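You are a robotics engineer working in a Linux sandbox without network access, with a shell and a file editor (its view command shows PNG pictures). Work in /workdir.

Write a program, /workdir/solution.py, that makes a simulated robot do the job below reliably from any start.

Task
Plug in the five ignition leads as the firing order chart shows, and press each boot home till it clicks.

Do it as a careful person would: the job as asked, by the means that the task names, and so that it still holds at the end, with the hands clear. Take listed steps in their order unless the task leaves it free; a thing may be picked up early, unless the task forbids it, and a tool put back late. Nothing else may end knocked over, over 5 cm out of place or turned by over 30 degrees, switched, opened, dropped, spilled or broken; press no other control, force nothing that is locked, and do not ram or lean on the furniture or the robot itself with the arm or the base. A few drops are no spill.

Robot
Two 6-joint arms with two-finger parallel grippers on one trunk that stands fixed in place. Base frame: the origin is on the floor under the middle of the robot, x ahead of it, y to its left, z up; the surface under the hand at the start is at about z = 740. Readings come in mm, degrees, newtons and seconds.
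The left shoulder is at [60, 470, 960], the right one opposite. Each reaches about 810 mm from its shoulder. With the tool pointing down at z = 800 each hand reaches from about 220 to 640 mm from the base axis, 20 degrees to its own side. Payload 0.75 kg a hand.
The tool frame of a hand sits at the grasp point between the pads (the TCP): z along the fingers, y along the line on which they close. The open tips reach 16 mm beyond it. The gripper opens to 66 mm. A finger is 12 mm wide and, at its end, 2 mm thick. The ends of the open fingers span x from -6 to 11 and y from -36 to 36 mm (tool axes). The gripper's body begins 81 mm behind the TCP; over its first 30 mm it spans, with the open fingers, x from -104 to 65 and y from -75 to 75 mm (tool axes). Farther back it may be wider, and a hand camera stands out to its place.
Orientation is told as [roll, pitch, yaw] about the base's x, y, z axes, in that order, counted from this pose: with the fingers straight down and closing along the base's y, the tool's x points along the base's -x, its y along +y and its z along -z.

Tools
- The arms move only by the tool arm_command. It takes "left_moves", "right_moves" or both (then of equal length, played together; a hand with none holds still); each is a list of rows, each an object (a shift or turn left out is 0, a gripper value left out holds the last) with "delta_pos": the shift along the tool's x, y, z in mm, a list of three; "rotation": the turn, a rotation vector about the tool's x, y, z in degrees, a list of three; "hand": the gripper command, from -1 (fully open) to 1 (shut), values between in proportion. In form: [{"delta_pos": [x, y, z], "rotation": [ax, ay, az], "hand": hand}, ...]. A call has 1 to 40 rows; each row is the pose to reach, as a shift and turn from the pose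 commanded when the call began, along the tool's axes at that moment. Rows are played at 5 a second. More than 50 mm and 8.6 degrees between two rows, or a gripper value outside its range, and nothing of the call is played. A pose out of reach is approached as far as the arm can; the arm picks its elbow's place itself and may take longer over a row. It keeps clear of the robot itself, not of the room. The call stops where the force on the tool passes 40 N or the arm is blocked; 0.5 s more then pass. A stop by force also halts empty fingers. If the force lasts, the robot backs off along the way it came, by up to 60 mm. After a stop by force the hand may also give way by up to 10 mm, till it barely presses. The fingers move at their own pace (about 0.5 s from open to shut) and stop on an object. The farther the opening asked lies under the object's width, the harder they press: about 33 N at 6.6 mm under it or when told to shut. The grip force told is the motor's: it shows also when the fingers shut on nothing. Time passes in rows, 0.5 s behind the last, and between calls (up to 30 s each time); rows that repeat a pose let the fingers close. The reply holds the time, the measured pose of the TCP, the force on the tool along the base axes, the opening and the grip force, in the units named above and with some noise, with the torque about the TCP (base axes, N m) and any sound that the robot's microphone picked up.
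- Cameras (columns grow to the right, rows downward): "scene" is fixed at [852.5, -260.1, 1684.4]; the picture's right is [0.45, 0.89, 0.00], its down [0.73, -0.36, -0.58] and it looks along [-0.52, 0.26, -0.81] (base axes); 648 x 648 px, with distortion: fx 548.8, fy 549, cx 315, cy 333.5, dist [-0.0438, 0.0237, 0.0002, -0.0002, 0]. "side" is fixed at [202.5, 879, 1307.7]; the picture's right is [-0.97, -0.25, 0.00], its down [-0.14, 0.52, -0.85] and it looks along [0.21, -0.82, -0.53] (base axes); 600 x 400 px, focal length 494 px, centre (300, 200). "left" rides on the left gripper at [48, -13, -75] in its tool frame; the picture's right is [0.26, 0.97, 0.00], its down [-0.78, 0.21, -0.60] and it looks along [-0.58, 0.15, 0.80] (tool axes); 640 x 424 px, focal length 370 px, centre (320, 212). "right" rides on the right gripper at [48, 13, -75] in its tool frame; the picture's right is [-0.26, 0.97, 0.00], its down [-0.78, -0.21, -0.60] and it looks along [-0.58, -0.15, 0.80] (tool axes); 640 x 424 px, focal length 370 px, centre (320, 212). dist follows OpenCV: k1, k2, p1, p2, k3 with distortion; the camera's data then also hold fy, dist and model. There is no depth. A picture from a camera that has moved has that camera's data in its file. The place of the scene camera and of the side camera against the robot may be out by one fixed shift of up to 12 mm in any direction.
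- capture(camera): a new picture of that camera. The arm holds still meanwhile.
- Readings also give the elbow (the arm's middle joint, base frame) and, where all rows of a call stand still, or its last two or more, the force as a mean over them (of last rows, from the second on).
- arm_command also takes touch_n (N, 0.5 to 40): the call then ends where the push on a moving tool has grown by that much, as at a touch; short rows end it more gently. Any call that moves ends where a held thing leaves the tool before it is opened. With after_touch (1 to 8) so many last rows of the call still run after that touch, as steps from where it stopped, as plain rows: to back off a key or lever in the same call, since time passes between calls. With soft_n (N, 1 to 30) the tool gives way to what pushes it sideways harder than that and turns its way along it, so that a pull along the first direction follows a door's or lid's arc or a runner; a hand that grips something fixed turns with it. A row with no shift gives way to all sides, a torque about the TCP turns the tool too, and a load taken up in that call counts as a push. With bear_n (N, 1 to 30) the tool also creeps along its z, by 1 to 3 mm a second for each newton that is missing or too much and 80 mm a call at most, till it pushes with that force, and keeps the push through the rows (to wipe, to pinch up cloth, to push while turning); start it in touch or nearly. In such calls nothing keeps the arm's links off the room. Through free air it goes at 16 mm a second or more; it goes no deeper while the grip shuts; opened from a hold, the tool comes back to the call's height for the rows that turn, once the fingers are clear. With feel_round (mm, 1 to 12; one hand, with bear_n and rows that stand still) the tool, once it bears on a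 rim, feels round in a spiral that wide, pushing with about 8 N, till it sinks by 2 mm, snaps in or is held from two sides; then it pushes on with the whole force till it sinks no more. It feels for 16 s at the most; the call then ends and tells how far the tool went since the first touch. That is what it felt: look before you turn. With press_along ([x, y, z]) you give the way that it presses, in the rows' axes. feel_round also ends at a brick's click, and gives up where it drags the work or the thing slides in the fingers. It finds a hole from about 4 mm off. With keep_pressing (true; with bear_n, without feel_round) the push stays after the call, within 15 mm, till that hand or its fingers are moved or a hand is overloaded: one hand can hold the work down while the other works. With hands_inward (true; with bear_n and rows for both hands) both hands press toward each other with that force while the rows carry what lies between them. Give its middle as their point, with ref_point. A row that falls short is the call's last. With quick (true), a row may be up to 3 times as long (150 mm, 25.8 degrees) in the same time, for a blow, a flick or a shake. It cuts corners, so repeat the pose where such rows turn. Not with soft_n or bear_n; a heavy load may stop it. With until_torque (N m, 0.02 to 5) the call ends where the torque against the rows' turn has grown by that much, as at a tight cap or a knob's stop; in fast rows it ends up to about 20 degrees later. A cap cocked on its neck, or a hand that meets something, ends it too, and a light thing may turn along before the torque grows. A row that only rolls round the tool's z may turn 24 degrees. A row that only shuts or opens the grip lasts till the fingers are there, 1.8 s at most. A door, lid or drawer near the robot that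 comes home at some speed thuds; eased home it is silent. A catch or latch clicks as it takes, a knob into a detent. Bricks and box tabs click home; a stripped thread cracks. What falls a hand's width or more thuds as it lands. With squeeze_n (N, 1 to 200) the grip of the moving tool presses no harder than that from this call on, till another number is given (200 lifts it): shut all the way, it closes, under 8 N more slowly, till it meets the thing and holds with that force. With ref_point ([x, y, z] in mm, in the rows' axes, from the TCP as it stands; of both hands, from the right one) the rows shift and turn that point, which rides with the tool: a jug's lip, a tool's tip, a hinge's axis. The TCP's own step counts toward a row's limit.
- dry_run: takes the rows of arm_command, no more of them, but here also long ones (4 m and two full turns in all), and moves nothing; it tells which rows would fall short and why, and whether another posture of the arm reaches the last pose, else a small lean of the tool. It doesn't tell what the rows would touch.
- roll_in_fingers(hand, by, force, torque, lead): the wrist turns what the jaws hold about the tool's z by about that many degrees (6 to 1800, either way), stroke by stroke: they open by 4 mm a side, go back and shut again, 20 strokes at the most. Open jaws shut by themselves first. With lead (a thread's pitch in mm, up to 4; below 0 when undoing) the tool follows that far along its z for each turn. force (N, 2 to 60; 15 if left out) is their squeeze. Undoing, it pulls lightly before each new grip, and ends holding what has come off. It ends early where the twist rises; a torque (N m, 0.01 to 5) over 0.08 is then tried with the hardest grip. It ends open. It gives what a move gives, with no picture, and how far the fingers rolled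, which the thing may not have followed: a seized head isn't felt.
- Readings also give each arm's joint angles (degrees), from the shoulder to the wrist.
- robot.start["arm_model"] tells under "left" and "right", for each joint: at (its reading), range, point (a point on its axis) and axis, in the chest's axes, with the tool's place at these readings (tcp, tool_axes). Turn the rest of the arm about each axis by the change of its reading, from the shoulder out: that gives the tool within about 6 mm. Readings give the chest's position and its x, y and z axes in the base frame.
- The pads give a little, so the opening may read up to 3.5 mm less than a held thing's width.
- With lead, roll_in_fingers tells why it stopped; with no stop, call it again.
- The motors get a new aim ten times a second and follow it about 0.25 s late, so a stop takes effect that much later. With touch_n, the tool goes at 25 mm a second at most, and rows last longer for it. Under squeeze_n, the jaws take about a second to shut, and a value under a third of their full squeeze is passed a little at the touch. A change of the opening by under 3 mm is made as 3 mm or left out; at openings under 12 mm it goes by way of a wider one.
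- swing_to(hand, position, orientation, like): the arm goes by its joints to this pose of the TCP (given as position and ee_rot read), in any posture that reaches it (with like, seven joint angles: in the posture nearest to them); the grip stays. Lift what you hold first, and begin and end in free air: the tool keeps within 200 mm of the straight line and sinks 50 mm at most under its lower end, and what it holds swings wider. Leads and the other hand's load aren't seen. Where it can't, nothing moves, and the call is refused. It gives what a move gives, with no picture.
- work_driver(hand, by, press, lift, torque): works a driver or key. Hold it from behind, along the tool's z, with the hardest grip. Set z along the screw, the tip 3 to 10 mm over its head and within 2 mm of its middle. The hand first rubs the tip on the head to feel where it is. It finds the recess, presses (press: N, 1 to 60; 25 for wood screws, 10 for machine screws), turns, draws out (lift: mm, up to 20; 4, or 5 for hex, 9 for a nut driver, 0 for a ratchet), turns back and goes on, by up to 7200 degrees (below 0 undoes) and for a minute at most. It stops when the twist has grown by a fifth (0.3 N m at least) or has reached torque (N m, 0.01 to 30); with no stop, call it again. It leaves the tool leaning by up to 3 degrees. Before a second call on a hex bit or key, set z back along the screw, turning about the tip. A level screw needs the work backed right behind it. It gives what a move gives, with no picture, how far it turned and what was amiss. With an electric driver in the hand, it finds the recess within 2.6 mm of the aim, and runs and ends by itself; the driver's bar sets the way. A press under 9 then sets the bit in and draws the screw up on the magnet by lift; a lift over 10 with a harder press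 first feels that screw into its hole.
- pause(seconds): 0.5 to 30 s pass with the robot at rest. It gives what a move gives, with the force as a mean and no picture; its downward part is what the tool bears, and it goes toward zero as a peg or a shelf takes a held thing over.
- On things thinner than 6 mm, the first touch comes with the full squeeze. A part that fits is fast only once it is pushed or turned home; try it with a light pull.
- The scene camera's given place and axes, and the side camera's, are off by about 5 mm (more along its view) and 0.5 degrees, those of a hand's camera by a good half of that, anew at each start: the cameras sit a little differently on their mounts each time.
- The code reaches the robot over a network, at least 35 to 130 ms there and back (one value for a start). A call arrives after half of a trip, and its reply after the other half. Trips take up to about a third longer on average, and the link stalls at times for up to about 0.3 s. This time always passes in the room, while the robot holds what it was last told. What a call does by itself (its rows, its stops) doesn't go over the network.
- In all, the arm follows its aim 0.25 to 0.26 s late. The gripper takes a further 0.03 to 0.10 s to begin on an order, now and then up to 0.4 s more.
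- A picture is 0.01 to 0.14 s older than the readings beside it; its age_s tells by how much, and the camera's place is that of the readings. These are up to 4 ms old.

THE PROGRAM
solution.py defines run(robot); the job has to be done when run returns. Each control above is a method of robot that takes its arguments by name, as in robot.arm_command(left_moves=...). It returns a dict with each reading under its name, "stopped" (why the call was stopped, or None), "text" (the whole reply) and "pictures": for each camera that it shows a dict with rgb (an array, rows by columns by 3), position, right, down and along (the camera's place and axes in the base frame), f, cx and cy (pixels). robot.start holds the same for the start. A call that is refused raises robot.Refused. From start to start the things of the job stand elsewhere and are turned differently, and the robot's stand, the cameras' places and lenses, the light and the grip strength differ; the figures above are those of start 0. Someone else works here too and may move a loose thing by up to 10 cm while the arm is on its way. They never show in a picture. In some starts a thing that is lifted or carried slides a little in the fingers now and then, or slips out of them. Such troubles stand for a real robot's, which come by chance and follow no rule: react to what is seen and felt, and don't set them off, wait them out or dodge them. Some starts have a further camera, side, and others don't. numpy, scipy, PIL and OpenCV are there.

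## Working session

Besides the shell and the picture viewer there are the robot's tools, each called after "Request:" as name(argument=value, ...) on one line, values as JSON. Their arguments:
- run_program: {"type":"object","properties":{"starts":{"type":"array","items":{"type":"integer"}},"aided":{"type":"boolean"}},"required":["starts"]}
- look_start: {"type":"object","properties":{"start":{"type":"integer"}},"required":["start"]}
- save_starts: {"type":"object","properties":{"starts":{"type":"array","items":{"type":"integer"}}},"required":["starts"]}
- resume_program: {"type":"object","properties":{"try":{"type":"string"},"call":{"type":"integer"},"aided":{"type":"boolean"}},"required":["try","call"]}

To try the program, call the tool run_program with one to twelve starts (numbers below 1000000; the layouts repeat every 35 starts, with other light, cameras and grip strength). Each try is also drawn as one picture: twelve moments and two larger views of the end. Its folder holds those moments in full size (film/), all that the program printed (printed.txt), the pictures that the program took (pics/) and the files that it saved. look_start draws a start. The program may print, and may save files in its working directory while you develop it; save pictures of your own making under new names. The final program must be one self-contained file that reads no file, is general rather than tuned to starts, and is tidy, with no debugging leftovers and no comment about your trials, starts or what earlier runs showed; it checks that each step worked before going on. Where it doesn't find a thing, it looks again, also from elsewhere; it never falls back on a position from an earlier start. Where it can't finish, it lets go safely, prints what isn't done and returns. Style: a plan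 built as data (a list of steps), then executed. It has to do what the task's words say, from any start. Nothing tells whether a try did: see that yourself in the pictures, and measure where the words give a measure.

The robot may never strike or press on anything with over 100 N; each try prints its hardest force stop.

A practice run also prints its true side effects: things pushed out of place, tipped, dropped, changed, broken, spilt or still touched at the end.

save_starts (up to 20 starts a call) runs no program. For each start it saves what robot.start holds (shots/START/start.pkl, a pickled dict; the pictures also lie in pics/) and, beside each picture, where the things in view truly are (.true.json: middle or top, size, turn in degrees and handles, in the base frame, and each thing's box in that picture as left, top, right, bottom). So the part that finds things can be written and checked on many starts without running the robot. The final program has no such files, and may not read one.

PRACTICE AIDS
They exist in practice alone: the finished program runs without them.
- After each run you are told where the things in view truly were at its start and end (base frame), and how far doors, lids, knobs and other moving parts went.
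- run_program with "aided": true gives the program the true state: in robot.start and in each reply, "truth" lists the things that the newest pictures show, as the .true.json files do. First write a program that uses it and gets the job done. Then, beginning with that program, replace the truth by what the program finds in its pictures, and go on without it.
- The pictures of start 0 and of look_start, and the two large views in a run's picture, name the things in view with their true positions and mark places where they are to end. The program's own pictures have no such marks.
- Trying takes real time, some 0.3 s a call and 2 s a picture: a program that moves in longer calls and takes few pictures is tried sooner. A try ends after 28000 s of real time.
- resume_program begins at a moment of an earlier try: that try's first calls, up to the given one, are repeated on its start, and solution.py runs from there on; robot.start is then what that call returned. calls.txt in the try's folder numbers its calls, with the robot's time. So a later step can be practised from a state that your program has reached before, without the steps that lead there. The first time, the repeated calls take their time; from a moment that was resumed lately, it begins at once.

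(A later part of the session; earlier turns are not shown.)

```bash
cd /workdir; grep -v '^   push\|cal ' runs/030_start0/log.txt | cut -c1-220
```

```text
== the engine find_bearings call 0 t=0 cpu=0
== the left arm calibrate call 2 t=4 cpu=2
== the right arm calibrate call 22 t=40 cpu=5
== the order choose_order call 42 t=76 cpu=7
order [[('left', 'tower 3', -30.0, 55), ('right', 'well 3', 67.5, 49)], [('left', 'tower 4', -30.0, 60), ('right', 'well 4', 60.0, 49)], [('right', 'tower 2', 15.0, 55), ('left', 'well 2', -97.5, 49)], [('right', 'coil',
== the hands clear_hands call 42 t=76 cpu=21
== red lead 3 fetch call 42 t=76 cpu=21
v12@44 survey right (-50, -330) [(0.98, 0.99, [-133.71, -375.76, 9.59]), (0.26, 0.44, [ -22.37, -325.29, 9.65])]
v13@49 refind [-0.75 -0.33 -0. 0.09 0.48 -1.83] [0.98]
v14@52 refind [-0.99 -0.04 -0. -0.01 -0.97 -0.07] [0.93]
grasp 49.0 0.33 34.0
width 16.4
== red lead 3 join call 56 t=103 cpu=21
v15@61 hang [(0.73, [-120.73, -162.34, 210.46], [-0.16, -0.5 , -0.85]), (0.45, [ -32.2 , -217.64, 43.32], [-0.16, -0.69, -0.7 ])]
hang offset [ 92.86 -9.73 -163.06]
v16@65 hang [(0.73, [-115.18, -174.88, 132.08], [-0.23, -0.44, -0.87])]
v17@67 hang []
v18@69 hang [(0.46, [-117.89, -163.84, 134.64], [-0.43, 0.49, -0.76])]
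cross [-115.96 -172.96 133.31] [0.63, 0.57] [-0.37 -0.18 -0.91]
options [(0.82, -92), (0.8, -83), (0.64, -102), (0.5, -73), (0.36, -112)]
v19@71 near [ 0.48 -2.68 0. -0.13 0.91 0.96] 0.26
v20@74 near [ 0.27 -3.94 0. -1.23 -1.3 1.89] 0.21
width 14.5
== red lead 3 approach call 77 t=142 cpu=24
v21@78 hold right [-0.8 -0.26 0. 0.96 -0.04 -0.91] 0.64 [83, 53, 36, 49, 43, 63] 16.4
ways well 3 [(63.5, 0.69), (67.5, 0.69), (71.5, 0.69)] 49.79 [-1. -4.07 -8.14]
v22@79 hold left [19.07 -0.88 -0.13 0.18 -4.23 -1.11] 0.69 [38, 18, 22, 18, 24, 57] 14.5
ways tower 3 [(-26.0, 1), (-22.0, 1), (-14.0, 1)] 35.94 [-0.31 -3.86 -8.41]
== red lead 3 plug call 81 t=152 cpu=24
v23@83 hold left [-0.26 0.65 -0. 0.09 0.2 0.53] 0.76 [66, 16, 21, 22, 65, 64] 14.5
engine [-0.03 -0.13 0.04 0.13 -0.34 -0.36] 173 0.48 [0.41 0.02 0.14]
 push 1 [-0.77 0.51 -1.41] [ 1.02 -1.24 3.87]
 push 1 [-0.42 0.05 -4.09] [-1.47 1.72 5.7 ]
 push 1 [ 0.09 0.01 -4.91] [-2. 2.76 7.73]
 push 5 [-0.31 -0.22 -7.71] [ 0.95 -2.09 7.42]
 push 5 [-0.27 -0.24 -8.2 ] [-2.04 3.34 8.41]
 push 9 [ 0.23 -0.08 -8.85] [-0.1 -0.92 10.92]
 push 13 [ 0.04 -0.11 -9.1 ] [-1.34 -0.07 10.59]
 push 17 [-0.15 -0.05 -9.72] [ 0.76 -2.15 14.57]
  [96 arm_command] {'heard': 'snap'}
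 push 21 [ -0.21 -0.05 -14.23] [ 2.57 -4.35 13.28]
pressed tower 3 [0. 0. 0.] [ -0.21 -0.05 -14.23] [ -0.17 -0.13 -14.23] snap
== red lead 3 plug call 100 t=178 cpu=25
v24@105 hold right [ 0.03 0.17 -0. 0.1 -0.21 0.1 ] 0.78 [106, 52, 46, 50, 58, 60] 16.4
engine [-0.07 -0.07 -0.01 -0.01 -0.33 1.1 ] 98 0.51 [-0.69 -0.93 0.33]
 push 1 [-0.09 -1.51 -0.58] [1.85 1.26 3.77]
 push 1 [-0.21 -0.12 -2.71] [-0.16 0.51 4.79]
 push 1 [ 0.02 0.32 -3.32] [-1.15 -0.48 5.88]
 push 5 [-0.18 0.45 -4.76] [1.59 1.77 4.89]
 push 9 [-0.22 0.36 -7.25] [4.08 4.14 5.83]
 push 9 [-0.05 -0.02 -9.6 ] [4.62 4.82 5.74]
 push 9 [ 0.15 0.28 -11.72] [4.72 4.49 5.66]
 push 9 [ -0.03 0.13 -12.98] [4.75 4.42 5.3 ]
 push 13 [ -0.17 0.25 -14.41] [-0.5 0.85 7. ]
 push 17 [ -0.65 -0.39 -21.34] [4.6 4.68 8.01]
 push 17 [ -0.37 -0.14 -23.43] [ 0.08 -0.53 14.49]
 push 17 [ -0.35 -0.07 -23.93] [-0.66 -0.91 14.48]
 push 21 [ -0.07 -0.09 -24.94] [-1.1 -0.99 16.15]
 push 25 [ -0.4 -0.19 -32.24] [ 3.5 4.36 13.35]
 push 25 [ -0.54 -0.5 -38.51] [ 3.17 4.49 14.9 ]
  [127 arm_command] {'heard': 'snap'}
 push 25 [ 0.03 -0.17 -40.4 ] [-0.46 -0.1 19.35]
pressed well 3 [0. 0. 0.] [ 0.03 -0.17 -40.4 ] [ -0.15 -0.1 -40.4 ] snap
== red lead 4 fetch call 131 t=221 cpu=25
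v25@133 survey right (-50, -330) [(0.96, 0.82, [ -22.3 , -324.77, 6.3 ])]
v26@137 refind [ 4.94 -0.58 0. 0.82 1.09 1.43] [1.0]
v27@140 refind [ 0.05 -0.1 -0. -0.1 0.32 0.17] [1.0]
grasp 49.0 0.18 34.0
width 16.3
== red lead 4 join call 145 t=237 cpu=25
v28@150 hang [(0.71, [-171.06, -121.26, 158.94], [-0.19, -0.26, -0.95])]
hang offset [ 92.76 56.15 -216.31]
v29@154 hang [(0.94, [-120.18, -121.68, 134.4 ], [-0.18, -0.26, -0.95])]
v30@156 hang [(0.7, [-119.27, -120.98, 135.19], [-0.19, -0.26, -0.95])]
cross [-119.57 -122.5 134.27] [0.27, 0.27] [-0.19 -0.26 -0.95]
options [(0.63, -106), (0.56, -85), (0.53, -75), (0.47, 2), (0.47, -8)]
v31@158 near [ 0.25 0.2 -0. -0.01 0.82 -0.94] 0.77
v32@160 near [ 0.02 0.08 -0. -0.14 0.46 -0.6 ] 0.69
width 14.8
== red lead 4 approach call 163 t=274 cpu=27
v33@164 hold right [-1.46 -0.32 0. 1.06 -0.27 0.9 ] 0.7 [91, 47, 40, 91, 67, 91] 16.3
ways well 4 [(64.0, 0.83), (68.0, 0.83), (60.0, 0.83)] 50.45 [ -1.12 -3.7 -10. ]
v34@165 hold left [-0.52 0.66 -0. 0.33 0.13 0.04] 0.71 [67, 45, 44, 25, 23, 33] 14.8
ways tower 4 [(-30.0, 0.93), (-26.0, 0.91), (-14.0, 0.89)] 60.51 [ -0.2 -5.53 -11.59]
== red lead 4 plug call 167 t=284 cpu=28
v35@169 hold left [-0.34 -0.06 0. -0.03 0.14 0.55] 0.68 [65, 40, 19, 46, 47, 64] 14.7
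engine [-0.11 -0.12 0.1 0.01 -0.43 -0.59] 97 0.38 [ 0.49 -0.02 0.24]
 push 1 [ 0.7 0.9 -0.95] [-1.45 2.2 3.48]
 push 1 [ 0.31 -0.39 -3.53] [-1.94 2.92 4.72]
 push 1 [ 0.7 -0.6 -4.33] [-3.34 3.98 7.05]
 push 5 [ 0.66 -0.74 -4.93] [-2.21 2.99 7.43]
 push 9 [ 0.72 -0.4 -7.64] [ 1.23 -2.56 5.25]
 push 9 [ 0.6 -0.5 -8.34] [-1.34 1.27 7.96]
 push 13 [ 0.57 -0.69 -9.23] [-1.49 1.12 10.01]
 push 17 [ 0.7 -0.43 -10.33] [-1.62 3.09 13.19]
  [184 arm_command] {'heard': 'snap'}
 push 21 [ 0.63 -0.3 -14.54] [ 0.94 -1.4 13.66]
pressed tower 4 [0. 0. 0.] [ 0.63 -0.3 -14.54] [ 0.69 0.05 -14.54] snap
== red lead 4 plug call 188 t=314 cpu=29
v36@191 hold right [ 0.04 0.16 -0.01 0.05 -0.1 0.09] 0.83 [109, 60, 43, 50, 50, 110] 16.3
engine [ 0.05 -0.05 -0.03 0.35 -0.3 1.37] 99 0.42 [-0.58 -1.17 0.42]
 push 1 [ 0.13 0.7 -0.16] [0.41 0.69 2.27]
 push 1 [ 0.23 0.61 -4.07] [0.63 0.93 3.56]
 push 1 [ 0.6 0.77 -6.66] [1.62 1.23 3.45]
 push 1 [ 0.42 0.5 -9.68] [1.32 1.31 3.52]
 push 1 [ 0.49 0.7 -13.06] [1.46 1. 3.54]
 push 1 [ 0.78 1.25 -14.89] [ 0.04 -0.21 5.51]
 push 1 [ 0.42 0.97 -15.65] [0.46 0.15 5.78]
 push 5 [ 0.23 1.05 -16.77] [-2.52 -0.62 5.99]
 push 9 [ 0.16 0.72 -18.89] [0.36 1.98 4.38]
 push 9 [ 0.18 0.93 -20.56] [1.95 2.42 5.84]
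 push 9 [ 0.26 0.63 -22.18] [1.85 2.64 5.41]
 push 9 [ 0.42 0.86 -23.01] [0.67 1.37 7.09]
 push 13 [ 0.55 0.95 -23.56] [-0.2 -0.19 10.66]
 push 17 [ 0.46 0.62 -24.24] [-0.35 0.4 13. ]
 push 21 [ 0.37 0.5 -24.55] [-0.31 0.94 13.73]
 push 25 [ 0.1 0.33 -30.55] [ 3.73 3.37 15.35]
 push 25 [ 0.18 0.5 -36.42] [ 4.59 4.35 14.87]
  [211 arm_command] {'heard': 'snap'}
 push 25 [ 0.33 0.36 -40.34] [ 3.24 3.03 16.12]
pressed well 4 [0. 0. 0.] [ 0.33 0.36 -40.34] [ 0.47 -0.11 -40.34] snap
== red lead 2 fetch call 215 t=351 cpu=29
v37@217 survey left (-50, 210) [(0.97, 0.54, [ 35.68, 325.16, 8.94]), (0.6, 0.33, [-47.87, 174.79, 6.95])]
v38@222 refind [ 0.81 0.07 -0. 0.23 1.2 -1.07] [0.87]
v39@225 refind [-0.31 0.01 -0. -0.06 -0.27 0.15] [0.87]
grasp 49.0 0.15 34.0
width 16.4
== red lead 2 join call 230 t=367 cpu=29
v40@235 hang [(0.7, [-87.31, 53.82, 162.04], [-0.21, 0.25, -0.95])]
hang offset [ 94.33 51.57 -212.13]
v41@239 hang [(1.0, [-114.64, 62.3 , 130.37], [-0.22, 0.21, -0.95])]
v42@241 hang [(0.7, [-116.62, 64.14, 129.71], [-0.21, 0.21, -0.95])]
cross [-116.09 60.49 131.25] [0.10, 0.10] [-0.21 0.22 -0.95]
options [(0.69, 83), (0.54, 93), (0.53, 103), (0.33, 25), (0.27, 73)]
v43@243 near [ 1.19 -0.08 -0. -0.47 0.25 -0.48] 0.70
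v44@246 near [ 1.1 0.09 -0. -0.01 0.13 -0.06] 0.61
width 15.4
== red lead 2 approach call 248 t=403 cpu=31
v45@249 hold left [-1.85 -0.04 -0. 0.34 1.14 1.06] 0.72 [97, 96, 52, 97, 57, 96] 16.4
ways well 2 [(-101.5, 0.89), (-97.5, 0.88), (-93.5, 0.87)] 50.84 [ -0.35 -5.04 -10.23]
v46@250 hold right [ 0.21 0.85 0. 1.48 -0.75 1.06] 0.63 [69, 21, 31, 70, 48, 54] 15.4
ways tower 2 [(15.0, 1.0), (19.0, 1.0), (11.0, 1.0)] 54.79 [ -1.31 -4.42 -11.39]
== red lead 2 plug call 252 t=413 cpu=33
v47@256 hold right [-0.2 -0.76 -0. -0.22 1.67 0.41] 0.59 [64, 44, 37, 44, 51, 26] 15.3
engine [-0.02 0.16 -0.23 -0.34 -0.31 1.06] 118 0.38 [-1.12 0.09 0.29]
 push 1 [-0.29 0.05 -1.66] [-0.23 -0.57 3.29]
 push 1 [-0.44 0.22 -2.9 ] [-2.95 -5.14 7.69]
 push 5 [-0.46 0.29 -4.8 ] [-2.16 -1.4 8.13]
 push 5 [-0.57 0.16 -7.87] [-2.37 -3.41 8.04]
 push 5 [-0.26 0.45 -8.35] [-3.73 -6.15 9.76]
 push 9 [ 0.13 0.52 -8.74] [-2.68 -2.31 10.28]
 push 13 [ 0.64 0.39 -9.21] [-1.55 0.57 10.86]
 push 17 [ 0.74 0.3 -9.6 ] [-1.43 -2.65 13.86]
  [268 arm_command] {'heard': 'snap'}
 push 21 [ 0.37 0.29 -13.45] [-2.73 -2.81 17.19]
pressed tower 2 [0. 0. 0.] [ 0.37 0.29 -13.45] [ 0.43 0.18 -13.45] snap
== red lead 2 plug call 272 t=442 cpu=33
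v48@274 hold left [ 0.71 -0.07 -0. -0. 0.51 -0.19] 0.8 [107, 40, 103, 107, 68, 100] 16.4
engine [ 0.25 0.27 0.07 -1.19 0.35 0.24] 78 0.54 [ 0.63 -0.12 -0.05]
 push 1 [-0.59 1.08 -1.79] [ 2.57 -1.35 2.28]
 push 1 [-0.05 1.03 -6.41] [-1.72 0.31 3.28]
 push 1 [ -0.23 0.89 -11.54] [-2.39 1.01 2.68]
 push 1 [ 0.03 0.7 -14.26] [-1.56 1.16 4.74]
 push 1 [ 0.12 0.44 -14.72] [-3.46 3.53 7.04]
 push 5 [ 0.04 0.96 -15.93] [-5.68 4.24 7.38]
 push 9 [ 0.11 0.89 -20.99] [ 1.22 -0.24 6.05]
 push 9 [ 0.15 0.87 -22.1 ] [0.9 0.8 9.07]
 push 13 [ 0.29 0.71 -22.8 ] [-2.66 2.7 11. ]
 push 17 [ 0.3 0.61 -23.7 ] [-0.83 1.72 13.85]
 push 21 [ 0.07 1.05 -33.22] [ 1.6 -2.09 11.32]
  [292 arm_command] {'heard': 'snap'}
 push 21 [ 0.28 1.03 -39.57] [-3.85 1.48 13.41]
pressed well 2 [0. 0. 0.] [ 0.28 1.03 -39.57] [ -1.06 0.14 -39.57] snap
== black lead fetch call 296 t=477 cpu=33
v49@298 survey left (-130, 100) [(0.87, 0.98, [-173.87, 166.65, 8.95])]
v50@309 survey right (-130, -200) [(0.59, 0.69, [-167.51, -141.56, 5.79])]
v51@354 refind [ 0.46 0.01 -0. -1. 0.21 -0.01] [1.0]
v52@364 refind [ 0.19 -0.01 -0. 0.07 -0.2 -0.12] [0.86]
grasp 59.99 16.00 22.5
width 15.1
== black lead join call 375 t=513 cpu=34
v53@380 hang [(0.48, [-74.07, -44.98, 156.15], [ 0.22, -0.11, -0.97])]
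hang offset [ 192.92 -1.48 -179.71]
v54@384 hang [(0.87, [-120.54, -48.56, 136.18], [ 0.14, -0.26, -0.95])]
v55@386 hang [(0.76, [-122.04, -47.61, 136. ], [ 0.18, -0.24, -0.95])]
cross [-121.64 -49.9 136.91] [0.06, 0.06] [ 0.17 -0.23 -0.96]
options [(0.96, 107), (0.95, 117), (0.8, 128), (0.68, 97), (0.54, 138)]
v56@388 near [ 0.68 0.15 0. -0.48 -0.66 -0.07] 0.81
v57@391 near [-0.07 0.04 0. -0.44 -1.03 0.34] 0.85
width 14.9
== black lead approach call 394 t=548 cpu=37
v58@395 hold left [-2.27 -0.9 0. -0.04 0.26 0.53] 0.69 [67, 67, 67, 24, 25, 39] 15.2
ways centre tower [(-37.5, 0.72), (-33.5, 0.59), (-41.5, 0.49)] 62.27 [ -0.15 -0.78 -12.07]
v59@396 hold right [-0.02 0.78 -0. 1.34 -0.4 0.06] 0.75 [76, 10, 28, 31, 47, 52] 14.9
ways coil [(-7.5, 1.0), (-3.5, 1.0), (-11.5, 1.0)] 55.02 [ -1.19 -4.73 -10.4 ]
== black lead plug call 398 t=558 cpu=38
v60@400 hold right [-0.36 -0.35 -0. -0.16 0.41 0.5 ] 0.74 [73, 42, 39, 28, 37, 21] 14.7
engine [-0.02 0.02 -0.11 0.17 0.05 1.28] 42 0.33 [-1.28 0.27 -0.14]
 push 1 [ 0.3 0.02 -1.09] [0.37 1.24 3.45]
 push 1 [-0.3 0.13 -2.08] [-2.77 -1.06 7. ]
 push 5 [-0.5 0.02 -4.33] [-1.44 0.78 7.08]
 push 5 [-0.68 0.1 -7.6 ] [-1.45 -0.98 6.58]
 push 5 [-0.27 0.31 -8.19] [-2.7 -2.5 9.18]
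 push 9 [-0.31 0.22 -8.89] [-3.5 -5.67 10.13]
 push 13 [-0.32 0.09 -9. ] [-2.01 -1.3 11.28]
 push 17 [-0.3 -0.29 -9.59] [-1.8 -2.17 13.01]
  [414 arm_command] {'heard': 'snap'}
 push 21 [ -0.3 -0.21 -14.03] [-0.12 1.89 14.52]
pressed coil [0. 0. 0.] [ -0.3 -0.21 -14.03] [ -0.27 -0.25 -14.03] snap
== black lead plug call 418 t=586 cpu=38
v61@421 hold left [-4.58 0.21 -0.02 0.08 1.97 -0.02] 0.6 [68, 27, 72, 39, 26, 68] 14.8
black lead: the boot has slid in the left hand
== the hands clear_hands call 422 t=591 cpu=38
== black lead approach call 422 t=591 cpu=38
v62@423 hold left [ 3.7 -0.5 -0.03 -0.27 -2.13 -0.36] 0.72 [69, 70, 44, 21, 39, 69] 14.8
ways centre tower [(-37.5, 0.71), (-33.5, 0.6), (-29.5, 0.48)] 63.15 [ -0.02 -0.41 -11.87]
== black lead plug call 424 t=593 cpu=39
v63@426 hold left [-3.98 0.55 -0.04 0.31 2.44 0.28] 0.63 [68, 23, 73, 41, 66, 24] 14.8
engine [-0.14 -0. 0.16 -0.16 -0.78 -0.22] 102 0.27 [0.11 0.12 0.49]
 push 1 [ 0.95 -0.01 1.05] [-1.84 4.07 3.1 ]
 push 1 [ 0.81 0.44 -1.57] [-2.42 5.52 4.52]
 push 1 [ 1.48 -0.17 -1.3 ] [-5.47 7.19 7.49]
 push 5 [ 2.26 -1.1 -1.42] [-3.55 4.06 6.88]
 push 9 [ 2.4 -1.16 -1.45] [-2.09 3.77 7.47]
 push 13 [ 2.4 -1.25 -1.46] [-1.79 2.93 9.67]
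 push 17 [ 2.46 -1.4 -1.45] [-2.04 3.37 13.14]
pressed centre tower [0. 0. 0.] [ 2.46 -1.4 -1.45] [ 2.8 0.38 -1.45] 
v64@441 hold left [-0.06 -0.61 0. -0.24 -0.84 -0.25] 0.66 [77, 31, 36, 40, 21, 35] 14.8
engine [-0.2 0.05 0.18 -0.21 -0.61 -0.44] 83 0.25 [ 0.22 -0.08 0.29]
 push 1 [-0.37 -0.27 -0.62] [-2.47 3.25 3.49]
 push 1 [ 0.12 -0.54 -2.84] [-4.55 6.39 7.05]
 push 1 [ 0.62 -0.82 -2.77] [-5.13 6.83 8.13]
 push 5 [ 0.39 -0.77 -4.7 ] [-3.59 5.11 7.12]
 push 5 [ 0.41 -0.84 -5.39] [-4.79 5.9 8.66]
 push 9 [ 0.54 -0.54 -8.01] [-0.93 3.3 6.3 ]
 push 9 [ 0.35 -0.52 -8.58] [-2.73 4.06 8.79]
 push 13 [ 0.61 -0.56 -9.64] [-4.6 4.57 12.09]
 push 17 [ 0.7 -0.68 -10.72] [-4.03 3.97 15.59]
  [457 arm_command] {'heard': 'snap'}
 push 21 [ 0.58 -0.4 -14.87] [-1.65 3.91 16.2 ]
pressed centre tower [0. 0. 0.] [ 0.58 -0.4 -14.87] [ 0.7 0.04 -14.87] snap
== red lead 1 fetch call 461 t=643 cpu=39
v65@463 survey left (-50, 210) [(0.98, 1.0, [-50.38, 173.82, 9.32])]
v66@467 refind [-1.45 -0.5 -0. 0.63 1.43 -0.9 ] [0.99]
v67@471 refind [-0.36 -0.03 -0. 0.15 0.23 -0.15] [0.9]
grasp 49.0 0.29 34.0
width 16.4
== red lead 1 join call 475 t=658 cpu=40
v68@480 hang [(0.51, [-79. , 74.64, 156.31], [-0.16, 0.2 , -0.97])]
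hang offset [ 83.21 72.42 -218.88]
v69@484 hang [(0.99, [-124.6 , 56.46, 140.36], [-0.22, 0.21, -0.95])]
v70@486 hang [(0.69, [-125.52, 58.05, 140.85], [-0.22, 0.21, -0.95])]
cross [-125.2 55.91 141.2 ] [0.48, 0.49] [-0.22 0.21 -0.95]
options [(0.57, 74), (0.43, 17), (0.43, 27), (0.3, 84), (0.17, 36)]
v71@488 near [ 1.84 -0.05 -0. -1.42 -0.79 0.21] 0.74
v72@490 near [ 1.16 -0.02 0. -0.7 -0.69 0.58] 0.74
width 14.7
== red lead 1 approach call 495 t=697 cpu=42
v73@496 hold left [-1.41 0.29 -0. 0.36 -0.8 -0.3 ] 0.7 [98, 50, 41, 18, 44, 97] 16.4
ways well 1 [(-68.0, 0.74), (-76.0, 0.74), (-64.0, 0.74)] 50.41 [-0.32 -3.21 -8.78]
v74@497 hold right [ 0.04 1.03 -0. 1.44 0.01 0.85] 0.67 [69, 30, 25, 29, 38, 54] 14.7
ways tower 1 [(11.0, 0.91), (15.0, 0.91), (19.0, 0.9)] 59.96 [ -1.22 -5.52 -12.37]
  [499 arm_command] {'right hand out of reach, approached as far as the arm can': "row 3 (row 3: the arm can't take that pose from this posture; short by 6.0 mm and 2.0 degrees)"}
red lead 1: the right arm was stopped: out of reach
== the hands clear_hands call 499 t=704 cpu=42
== red lead 1 approach call 499 t=704 cpu=42
v75@500 hold right [ 0.75 -0.15 -0. -0.16 0.02 0.18] 0.61 [63, 33, 32, 42, 39, 42] 14.7
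ways tower 1 [(11.0, 0.91), (15.0, 0.91), (19.0, 0.9)] 59.20 [ -1.1 -5.7 -12.47]
v76@501 hold left [-0.57 0.16 -0. -0.11 -0.23 0.27] 0.73 [103, 57, 39, 47, 103, 102] 16.4
ways well 1 [(-76.0, 0.74), (-68.0, 0.74), (-90.0, 0.74)] 50.98 [-0.18 -2.89 -9.09]
== red lead 1 plug call 504 t=711 cpu=43
v77@508 hold right [-0.82 -0.63 0. -0.03 0.22 0.52] 0.6 [63, 46, 33, 24, 43, 23] 14.6
engine [-0.09 0.24 -0.23 -0.47 -0.51 1.07] 77 0.28 [-1.22 0.06 0.3 ]
 push 1 [-0.55 1.57 1.98] [-0.12 0.87 2.78]
 push 1 [-0.62 1.79 0.18] [0.28 2.09 3.03]
 push 1 [-0.51 1.77 -0.61] [0.4 2.01 3.61]
 push 5 [-0.06 1.97 -0.71] [-0.65 -0.58 5.43]
 push 9 [ 0.13 0.5 -2.26] [-0.9 -4.43 7.25]
 push 9 [ 0.07 -0.41 -4.57] [-1.34 -3.49 7.08]
 push 9 [-0.14 -0.23 -5.39] [-2.62 -4.49 8.38]
 push 13 [ 0.04 -0.43 -8.85] [-0.97 -0.75 7.83]
 push 13 [ 0.13 -0.28 -9.13] [-2.4 -3.48 10.04]
 push 17 [ 0.31 -0.4 -9.85] [-3.42 -5.76 13.69]
  [525 arm_command] {'heard': 'snap'}
 push 21 [ 0.08 -0.61 -14.42] [-1.26 -2.39 14.2 ]
pressed tower 1 [0. 0. 0.] [ 0.08 -0.61 -14.42] [ -0.08 -0.61 -14.42] snap
== red lead 1 plug call 529 t=747 cpu=43
v78@532 hold left [ 0.01 -0.03 -0. -0.04 -0.07 0.01] 0.74 [106, 45, 45, 74, 37, 49] 16.4
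engine [-0.15 -0.14 0.14 -0.48 -0.74 0.14] 73 0.3 [0.29 0.65 0.33]
 push 1 [ 1.33 1.14 -1.19] [ 0.63 -0.29 3.07]
 push 1 [ 0.45 -0.51 -4.33] [-1.68 0.26 4.73]
 push 1 [-0.07 -0.49 -8. ] [-0.74 -0.4 3.86]
 push 1 [ 0.51 -0.37 -11.77] [-0.4 -0.05 3.85]
 push 1 [ 0.47 -0.89 -14.4 ] [-2.01 1.18 5.74]
 push 1 [ 0.84 -1.2 -14.72] [-4.11 2.91 8.1 ]
 push 5 [ 0.56 -0.94 -16.79] [-1.84 0.54 5.46]
 push 5 [ 0.75 -1. -16.91] [-1.73 0.91 6.92]
 push 9 [ 0.51 -1.06 -20.58] [ 1.37 -1.78 5.71]
 push 9 [ 0.58 -1.05 -22.73] [-0.29 -0.4 7.58]
 push 9 [ 0.76 -1.06 -23.25] [-1.86 1.49 10.2 ]
 push 13 [ 0.52 -1.03 -23.44] [-1.37 -0.17 9.29]
 push 17 [ 0.79 -0.82 -24.35] [-2.44 0.74 12.08]
 push 21 [ 0.16 -0.48 -29.34] [ 1.73 -2.66 12.54]
 push 21 [ 0.23 -0.84 -34.72] [ 2.25 -3.16 11.76]
  [552 arm_command] {'heard': 'snap'}
 push 21 [ 0.33 -0.91 -40.73] [ 1.3 -2.67 11.37]
pressed well 1 [0. 0. 0.] [ 0.33 -0.91 -40.73] [ 0.96 -0.17 -40.73] snap
All five leads are plugged in.
```

```bash
cd /workdir; ls; ls runs | tail -8; wc -l src/*.py; cat dev/build.sh; cat solution.py; cat dev/dv.py
```

```text
dev
pics
runs
shots
solution.py
src
start0
v
024_start0
025_start0
026_start0
027_start0
028_start0
029_start0
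030_start0
030_start1
  108 src/a_geom.py
  212 src/b_shapes.py
  302 src/c_view.py
  300 src/d_arm.py
  169 src/e_room.py
  550 src/f_job.py
    4 src/z_dev.py
 1645 total
cd /workdir; cat src/*.py > dev/sol.py
import sys; sys.path.insert(0,'/workdir/dev')
from dv import *
def run(robot): full(robot)
"""Development helpers: logs, saved views and saved states."""
import sol, rec, pickle, copy, time, traceback, io, sys, os, re
from sol import *
LOG={'n':0,'base':0}
def fmt(x):
    return re.sub(r'np\.float(?:64|32)\(([^)]*)\)',r'\1',re.sub(r'array\((\[[^)]*\])\)',r'\1',re.sub(r'(\d\.\d\d)\d+',r'\1',re.sub(r' +',' ',str(x)))))
def instrument(robot,base=0):
    out=sys.stdout; rec.tolog(); r=rec.Rec(robot); r.n=base; f=open('V.pk','wb'); look=Arm.look; LOG['r']=r; LOG['out']=out
    def look2(a):
        v=look(a); pickle.dump((LOG['n'],a.name,v.rgb,v.pose,a.tool,a.width,a.hold if a.boot else None,a.boot and tuple(a.boot),a.tan,v.focal,v.centre),f); f.flush()
        print(f'v{LOG["n"]}@{r.n}',end=' '); LOG['n']+=1; return v
    Arm.look=look2
    def note(*w):
        if w[0]=='==':
            w+=(f'call {r.n} t={r.last["time"]:.0f} cpu={time.process_time():.0f}',)
            if LOG.get('job') and LOG['job'].arms: save(f's{r.n}',LOG['job'],quiet=True)
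        print(*[fmt(x) for x in w])
    sol.note=note
    init=Job.__init__
    def init2(s,robot): init(s,robot); LOG['job']=s
    Job.__init__=init2
    return r
class P(pickle.Pickler):
    def persistent_id(s,o): return 'robot' if isinstance(o,rec.Rec) else None
def save(name,*things,quiet=False):
    os.makedirs('st',exist_ok=True)
    with open('st/'+name+'.st','wb') as f: P(f).dump(things)
    if not quiet: print('saved',name,'call',LOG['r'].n)
def load(path,robot=None):
    class U(pickle.Unpickler):
        def persistent_load(s,i): return robot
    out=U(open(path,'rb')).load(); LOG['job']=out[0]; return out
def views(d):
    out=[]
    with open(d+'/V.pk','rb') as f:
        while True:
            try: out.append(pickle.load(f))
            except Exception: return out
def truth(r,tag=''):
    t=r.capture(camera='scene').get('truth') or []
    print(tag,[(x['name'].split()[0][0]+x['name'].split()[1][0],x['centre'],x.get('tilt')) for x in t if 'boot' in x['name']])
def full(robot):
    robot=instrument(robot)
    try: sol.run(robot)
    except Exception: traceback.print_exc(file=sys.stdout); save('crash',LOG['job'])
def resume(robot,run,call):
    """Go on from a saved step."""
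    robot=instrument(robot,call); job,=load(f'/workdir/runs/{run}/st/s{call}.st',robot)
    prep=sol.Job; sol.Job=lambda robot: job; ex=sol.execute
    sol.execute=lambda steps: None if steps[0].topic in('the engine','the left arm','the right arm') or (steps[0].topic=='the order' and job.order) else (setattr(sol,'Job',prep),ex(steps))[1]
    try: sol.run(robot)
    except Exception: traceback.print_exc(file=sys.stdout); sol.Job=prep; save('crash',job)
```

```bash
cd /workdir; cat src/a_geom.py src/b_shapes.py
```

```text
"""Plug in five ignition leads as the firing order chart shows.

All places are in the engine's frame (mm, degrees): the origin is on the table
under the distributor's centre tower, the axes are those of the robot's base.
"""
from collections import Counter, namedtuple
from functools import cached_property, lru_cache
from itertools import permutations, product

import cv2
import numpy as np
from scipy import ndimage
from scipy.spatial import cKDTree
from scipy.spatial.transform import Rotation

# ------------------------------------------------------------------ geometry

X, Y, Z = np.eye(3)
DOWN = np.diag([-1.0, 1.0, -1.0])
TABLE_Z = 740.0


class Trouble(Exception):
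    """A step did not work."""


def norm(v):
    return np.linalg.norm(v, axis=-1)


def unit(v):
    v = np.asarray(v, float)
    return v / np.maximum(norm(v), 1e-9)[..., None]


def ramp(x, low, high):
    return np.clip((x - low) / (high - low), 0, 1)


def turn(vector):
    return Rotation.from_rotvec(vector, degrees=True).as_matrix()


def turn_of(matrix):
    return Rotation.from_matrix(matrix).as_rotvec(degrees=True)


def pose(axes, place):
    result = np.eye(4)
    result[:3, :3], result[:3, 3] = axes, place
    return result


def inverse(T):
    return pose(T[:3, :3].T, -T[:3, :3].T @ T[:3, 3])


def apply(T, points):
    return np.asarray(points, float) @ T[:3, :3].T + T[:3, 3]


def shifted(T, shift):
    return pose(T[:3, :3], T[:3, 3] + shift)


def nudge(x):
    """The pose given by a rotation vector and a shift."""
    return pose(turn(x[:3]), x[3:])


def gap(A, B):
    """The rotation vector and shift that lead from pose A to B, in A's axes."""
    step = inverse(A) @ B
    return np.r_[turn_of(step[:3, :3]), step[:3, 3]]


def squared_up(axes):
    u, _, v = np.linalg.svd(axes)
    return u @ v


def leaning(heading, lean):
    """Tool axes with the fingers leaning from straight down toward a heading."""
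    return turn(Z * heading) @ turn(-Y * lean) @ DOWN


def heading_of(v):
    return np.degrees(np.arctan2(v[1], v[0]))


def angle_between(a, b):
    return np.degrees(np.arccos(np.clip(unit(a) @ unit(b), -1, 1)))


def between(A, B, step=35.0, angle=6.0):
    """Poses along the straight way from A to B, without A."""
    w = turn_of(A[:3, :3].T @ B[:3, :3])
    shift = B[:3, 3] - A[:3, 3]
    n = int(max(1, np.ceil(norm(shift) / step), np.ceil(norm(w) / angle)))
    return [pose(A[:3, :3] @ turn(w * k / n), A[:3, 3] + shift * k / n) for k in range(1, n + 1)]


def slopes(function, x, step=0.01):
    """A function's value and Jacobian."""
    value = function(x)
    return value, np.array([(function(x + step * e) - value) / step for e in np.eye(len(x))]).T


# -------------------------------------------------------------------- shapes

def circle(centre, axis, radius, spacing=2.5):
    """Points and tangents of a circle."""
    u = unit(np.cross(axis, [0.3, 0.5, 0.8]))
    v = np.cross(axis, u)
    t = np.linspace(0, 2 * np.pi, int(np.clip(6.3 * radius / spacing, 12, 60)), endpoint=False)[:, None]
    return centre + radius * (np.cos(t) * u + np.sin(t) * v), np.cos(t) * v - np.sin(t) * u


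def segment(a, b, count):
    t = (np.arange(count)[:, None] + 0.5) / count
    return a + t * (b - a), np.tile(unit(b - a), (count, 1))


def joined(parts):
    return tuple(np.concatenate(column) for column in zip(*parts))


def rectangle(centre, u, v, count):
    corners = np.array(centre) + [u + v, v - u, -u - v, u - v]
    return joined(segment(corners[k - 1], corners[k], count) for k in range(4))


class Cone(namedtuple("Cone", "origin axis r0 h0 r1 h1")):
    """A cut cone or cylinder, with radius r0 at height h0 along its axis and r1 at h1."""

    def flanks(self, eye, count):
        """Points and tangents of the two outline edges that are seen from eye."""
        height = (eye - self.origin) @ self.axis
        out = eye - self.origin - height * self.axis
        u = unit(out)
        v = np.cross(self.axis, u)
        cos = np.clip((self.r0 + self.taper * (height - self.h0)) / max(norm(out), 1e-6), -1, 1)
        ends = [[self.origin + h * self.axis + r * (cos * u + side * np.sqrt(1 - cos ** 2) * v)
                 for r, h in ((self.r0, self.h0), (self.r1, self.h1))] for side in (1, -1)]
        return joined([segment(*ends[0], count), segment(*ends[1][::-1], count)])

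    @property
    def taper(self):
        return (self.r1 - self.r0) / (self.h1 - self.h0)

    def hides(self, points, ways):
        """Which of the rays that start at points run through this cone."""
        p = points - self.origin
        h, dh = p @ self.axis, ways @ self.axis
        dh = np.where(np.abs(dh) < 1e-6, 1e-6, dh)
        ta, tb = (self.h0 + 0.1 - h) / dh, (self.h1 - 0.1 - h) / dh
        first, last = np.maximum(np.minimum(ta, tb), 0.5), np.maximum(ta, tb)
        r, dr = self.r0 - 0.25 + self.taper * (h - self.h0), self.taper * dh
        a = 1 - dh ** 2 - dr ** 2
        b = (p * ways).sum(1) - h * dh - r * dr
        c = (p * p).sum(1) - h ** 2 - r ** 2
        nearest = np.clip(-b / np.where(np.abs(a) < 1e-9, 1e-9, a), first, last)
        return (first < last) & (np.min([(a * t + 2 * b) * t + c for t in (first, last, nearest)], axis=0) < 0)

    def distance(self, points):
        p = points - self.origin
        h = p @ self.axis
        inside = np.clip(h, self.h0, self.h1)
        out = norm(p - h[:, None] * self.axis) - self.r0 - self.taper * (inside - self.h0)
        return np.hypot(np.maximum(out, 0), h - inside)


class Box(namedtuple("Box", "low high")):
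    def hides(self, points, ways):
        ways = np.where(np.abs(ways) < 1e-6, 1e-6, ways)
        ta, tb = (np.add(self.low, 0.2) - points) / ways, (np.subtract(self.high, 0.2) - points) / ways
        return np.maximum(np.minimum(ta, tb).max(1), 0.5) < np.maximum(ta, tb).min(1)

    def distance(self, points):
        return norm(points - np.clip(points, self.low, self.high))


def turned(origin, axis, *profile):
    """The cones of a turned part, from its (radius, height) pairs."""
    return [Cone(np.array(origin, float), axis, *a, *b) for a, b in zip(profile, profile[1:]) if b[1] > a[1]]


def hidden(points, eye, solids):
    ways = unit(eye - points)
    return np.any([solid.hides(points, ways) for solid in solids], axis=0)


# ---------------------------------------------------------------- the engine

WELLS = {n: np.array([109.6, 67.4 - 85 * (n - 1), 75]) for n in (1, 2, 3, 4)}
FIRING_ORDER = (1, 3, 4, 2)
# As on the chart, the towers follow the firing order clockwise from the yellow one.
TOWERS = {n: turn(-90 * k * Z) @ [-26.15, 26.15, 95.2] for k, n in enumerate(FIRING_ORDER)}
SOCKETS = {**{f"well {n}": place for n, place in WELLS.items()},
           **{f"tower {n}": place for n, place in TOWERS.items()},
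           "centre tower": np.array([0, 0, 95.2]), "coil": np.array([0, -150.1, 115.2])}
PLATE = Box((-63.9, -255.6, -5), (164.9, 134.4, 7.3))


class Engine:
    """The engine's solids and the edges that show in pictures."""

    def __init__(self):
        coil = SOCKETS["coil"] * [1, 1, 0]
        self.outlined = (turned((0, 0, 0), Z, (49.9, 34.2), (49.9, 48.3), (51.9, 48.3), (49.2, 75))
                         + turned(coil, Z, (26.9, 7), (26.9, 84.1), (10.4, 96.4))
                         + turned((-0.6, 0, 32.9), Y, (18.5, 69.6), (18.5, 82.5))
                         + turned((139.1, 0, 62.4), Y, (12.6, -222), (12.6, 102))
                         + turned((0, 102.3, 62.4), X, (12.6, 80), (12.6, 139))
                         + turned((0, -222.3, 62.4), X, (12.6, 80), (12.6, 139)))
        self.solids = (turned((0, 0, 0), Z, (25, 7), (25, 34.2))
                       + turned((79.9, 0, 62.4), Y, (12.6, -222), (12.6, 102))
                       + [Box((80, -222, 0), (139, 102, 75)), Box((67.5, -231, 0), (151.5, 111, 63)), PLATE])
        edges = [circle(Z * h, Z, r) for r, h in ((49.2, 75), (51.9, 48.3), (49.9, 34.2))]
        edges += [circle(coil + Z * h, Z, 26.9, 5) for h in (28.3, 48.2, 84.1)]
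        edges += [circle(np.array([-0.6, y, 32.9]), Y, 18.5, 6) for y in (69.6, 82.5)]
        edges.append(rectangle((50.5, -60.6, 7.3), 114.4 * X, 195 * Y, 30))
        mouths = []
        for name, top in SOCKETS.items():
            if name.startswith("well"):
                mouths.append(circle(top, Z, 6.4))
                edges += [circle(top, Z, 16.3, 5), rectangle(top + [-11.8, -31, 0], 12.3 * X, 10.2 * Y, 4),
                          rectangle((67.3, top[1], 47.8), 11.1 * Z, 11.2 * Y, 4)]
            else:
                r, foot = 10 if name == "tower 1" else 9.5, top[2] - (18.8 if name == "coil" else 20.2)
                mouths.append(circle(top, Z, 3.7))
                edges += [circle(top * [1, 1, 0] + Z * h, Z, r, 4) for h in (foot, top[2] - 2.3)]
                side, chamfer = turned(top * [1, 1, 0], Z, (r, foot), (r, top[2] - 2.3), (r - 2.3, top[2]))
                self.outlined.append(side)
                self.solids.append(chamfer)
        self.solids += self.outlined
        self.mouths, self.edges = joined(mouths), joined(edges)

    def outline(self, eye):
        """Points and tangents of the edges seen from eye, and which of them are dark inside."""
        flanks = [cone.flanks(eye, int(np.clip((cone.h1 - cone.h0) / 4.5, 3, 24))) for cone in self.outlined]
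        points, tangents = joined([self.mouths, self.edges] + flanks)
        seen = ~hidden(points, eye, self.solids)
        return points[seen], tangents[seen], (np.arange(len(points)) < len(self.mouths[0]))[seen]

    @cached_property
    def distances(self):
        grid = np.moveaxis(np.mgrid[-120:220:4, -320:200:4, 0:184:4], 0, -1)
        return np.min([solid.distance(grid.reshape(-1, 3).astype(np.float32)) for solid in self.solids],
                      axis=0).reshape(grid.shape[:3])

    def distance(self, points):
        return ndimage.map_coordinates(self.distances, (points - [-120, -320, 0]).T / 4, order=1, mode="nearest")


ENGINE = Engine()


# ----------------------------------------------------------------- the boots

class Boot(namedtuple("Boot", "radius body pin_radius pin colour pin_colour")):
    """A kind of boot. Its frame sits where the body meets the pin, with z toward the tip."""

    TAPER, NECK, CABLE = 10, 4.25, 3.1

    @property
    def tip(self):
        return Z * self.pin

    @property
    def tail(self):
        return -Z * (self.body + self.TAPER)

    @property
    def cones(self):
        chamfer = self.pin_radius / 3
        return turned((0, 0, 0), Z, (self.NECK, self.tail[2]), (self.radius, -self.body), (self.radius, 0),
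                      (self.pin_radius, 0), (self.pin_radius, self.pin - chamfer), (self.pin_radius - chamfer, self.pin))

    def outline(self, eye):
        """Points and tangents of the edges seen from eye, all in the boot's frame."""
        cones = self.cones
        rims = [circle(Z * h, Z, r, 1.2) for r, h in
                ((self.NECK, self.tail[2]), (self.radius, 0), (cones[-1].r0, cones[-1].h0), (cones[-1].r1, self.pin))]
        rims[2] = tuple(part[(rims[2][0] - Z * cones[-1].h0) @ eye * (eye[2] - self.pin) < 0] for part in rims[2])
        points, tangents = joined([cone.flanks(eye, int(cone.h1 - cone.h0)) for cone in cones] + rims)
        cable = Cone(self.tail, Z, self.CABLE, -20, self.CABLE, 0)
        seen = ~hidden(points, eye, cones + [cable])
        return points[seen], tangents[seen]


LONG = Boot(9.25, 22, 6.75, 40, "red", "black")
SHORT = Boot(8.25, 20, 3.6, 14, "red", "brass")
BLACK = Boot(8.25, 20, 3.6, 14, "black", "brass")


def boot_pose(place, way):
    """The frame of a boot that points this way, with its y upward."""
    across = unit(np.cross(Z, way) + 1e-6 * unit(np.cross(X + 0.1 * Y, way)))
    return pose(np.c_[across, np.cross(unit(way), across), unit(way)], place)


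def standing(place, heading=0):
    """The frame of a boot that points down, as taken by a hand with this heading."""
    return pose(turn(Z * heading) @ np.c_[-Y, -X, -Z], place)


def seated_solids(boot, socket):
    """A plugged boot and the stiff start of its cable."""
    return turned(SOCKETS[socket], Z, (boot.radius, 0), (boot.radius, boot.body), (boot.NECK, boot.body + boot.TAPER),
                  (1, boot.body + 35))


def cable_between(a, b, length):
    """Points along a stiff cable that leaves two boots, each given by its kind and its frame."""
    tails = np.array([apply(frame, boot.tail) for boot, frame in (a, b)])
    t = np.linspace(0, 1, 30)[:, None]
    curves = [(1 - t) ** 2 * ((1 + 2 * t) * tails[0] - 3 * t * reach * a[1][:3, 2])
              + t ** 2 * ((3 - 2 * t) * tails[1] - 3 * (1 - t) * reach * b[1][:3, 2]) for reach in range(20, 300, 20)]
    return min(curves, key=lambda curve: abs(norm(np.diff(curve, axis=0)).sum() - length))
```

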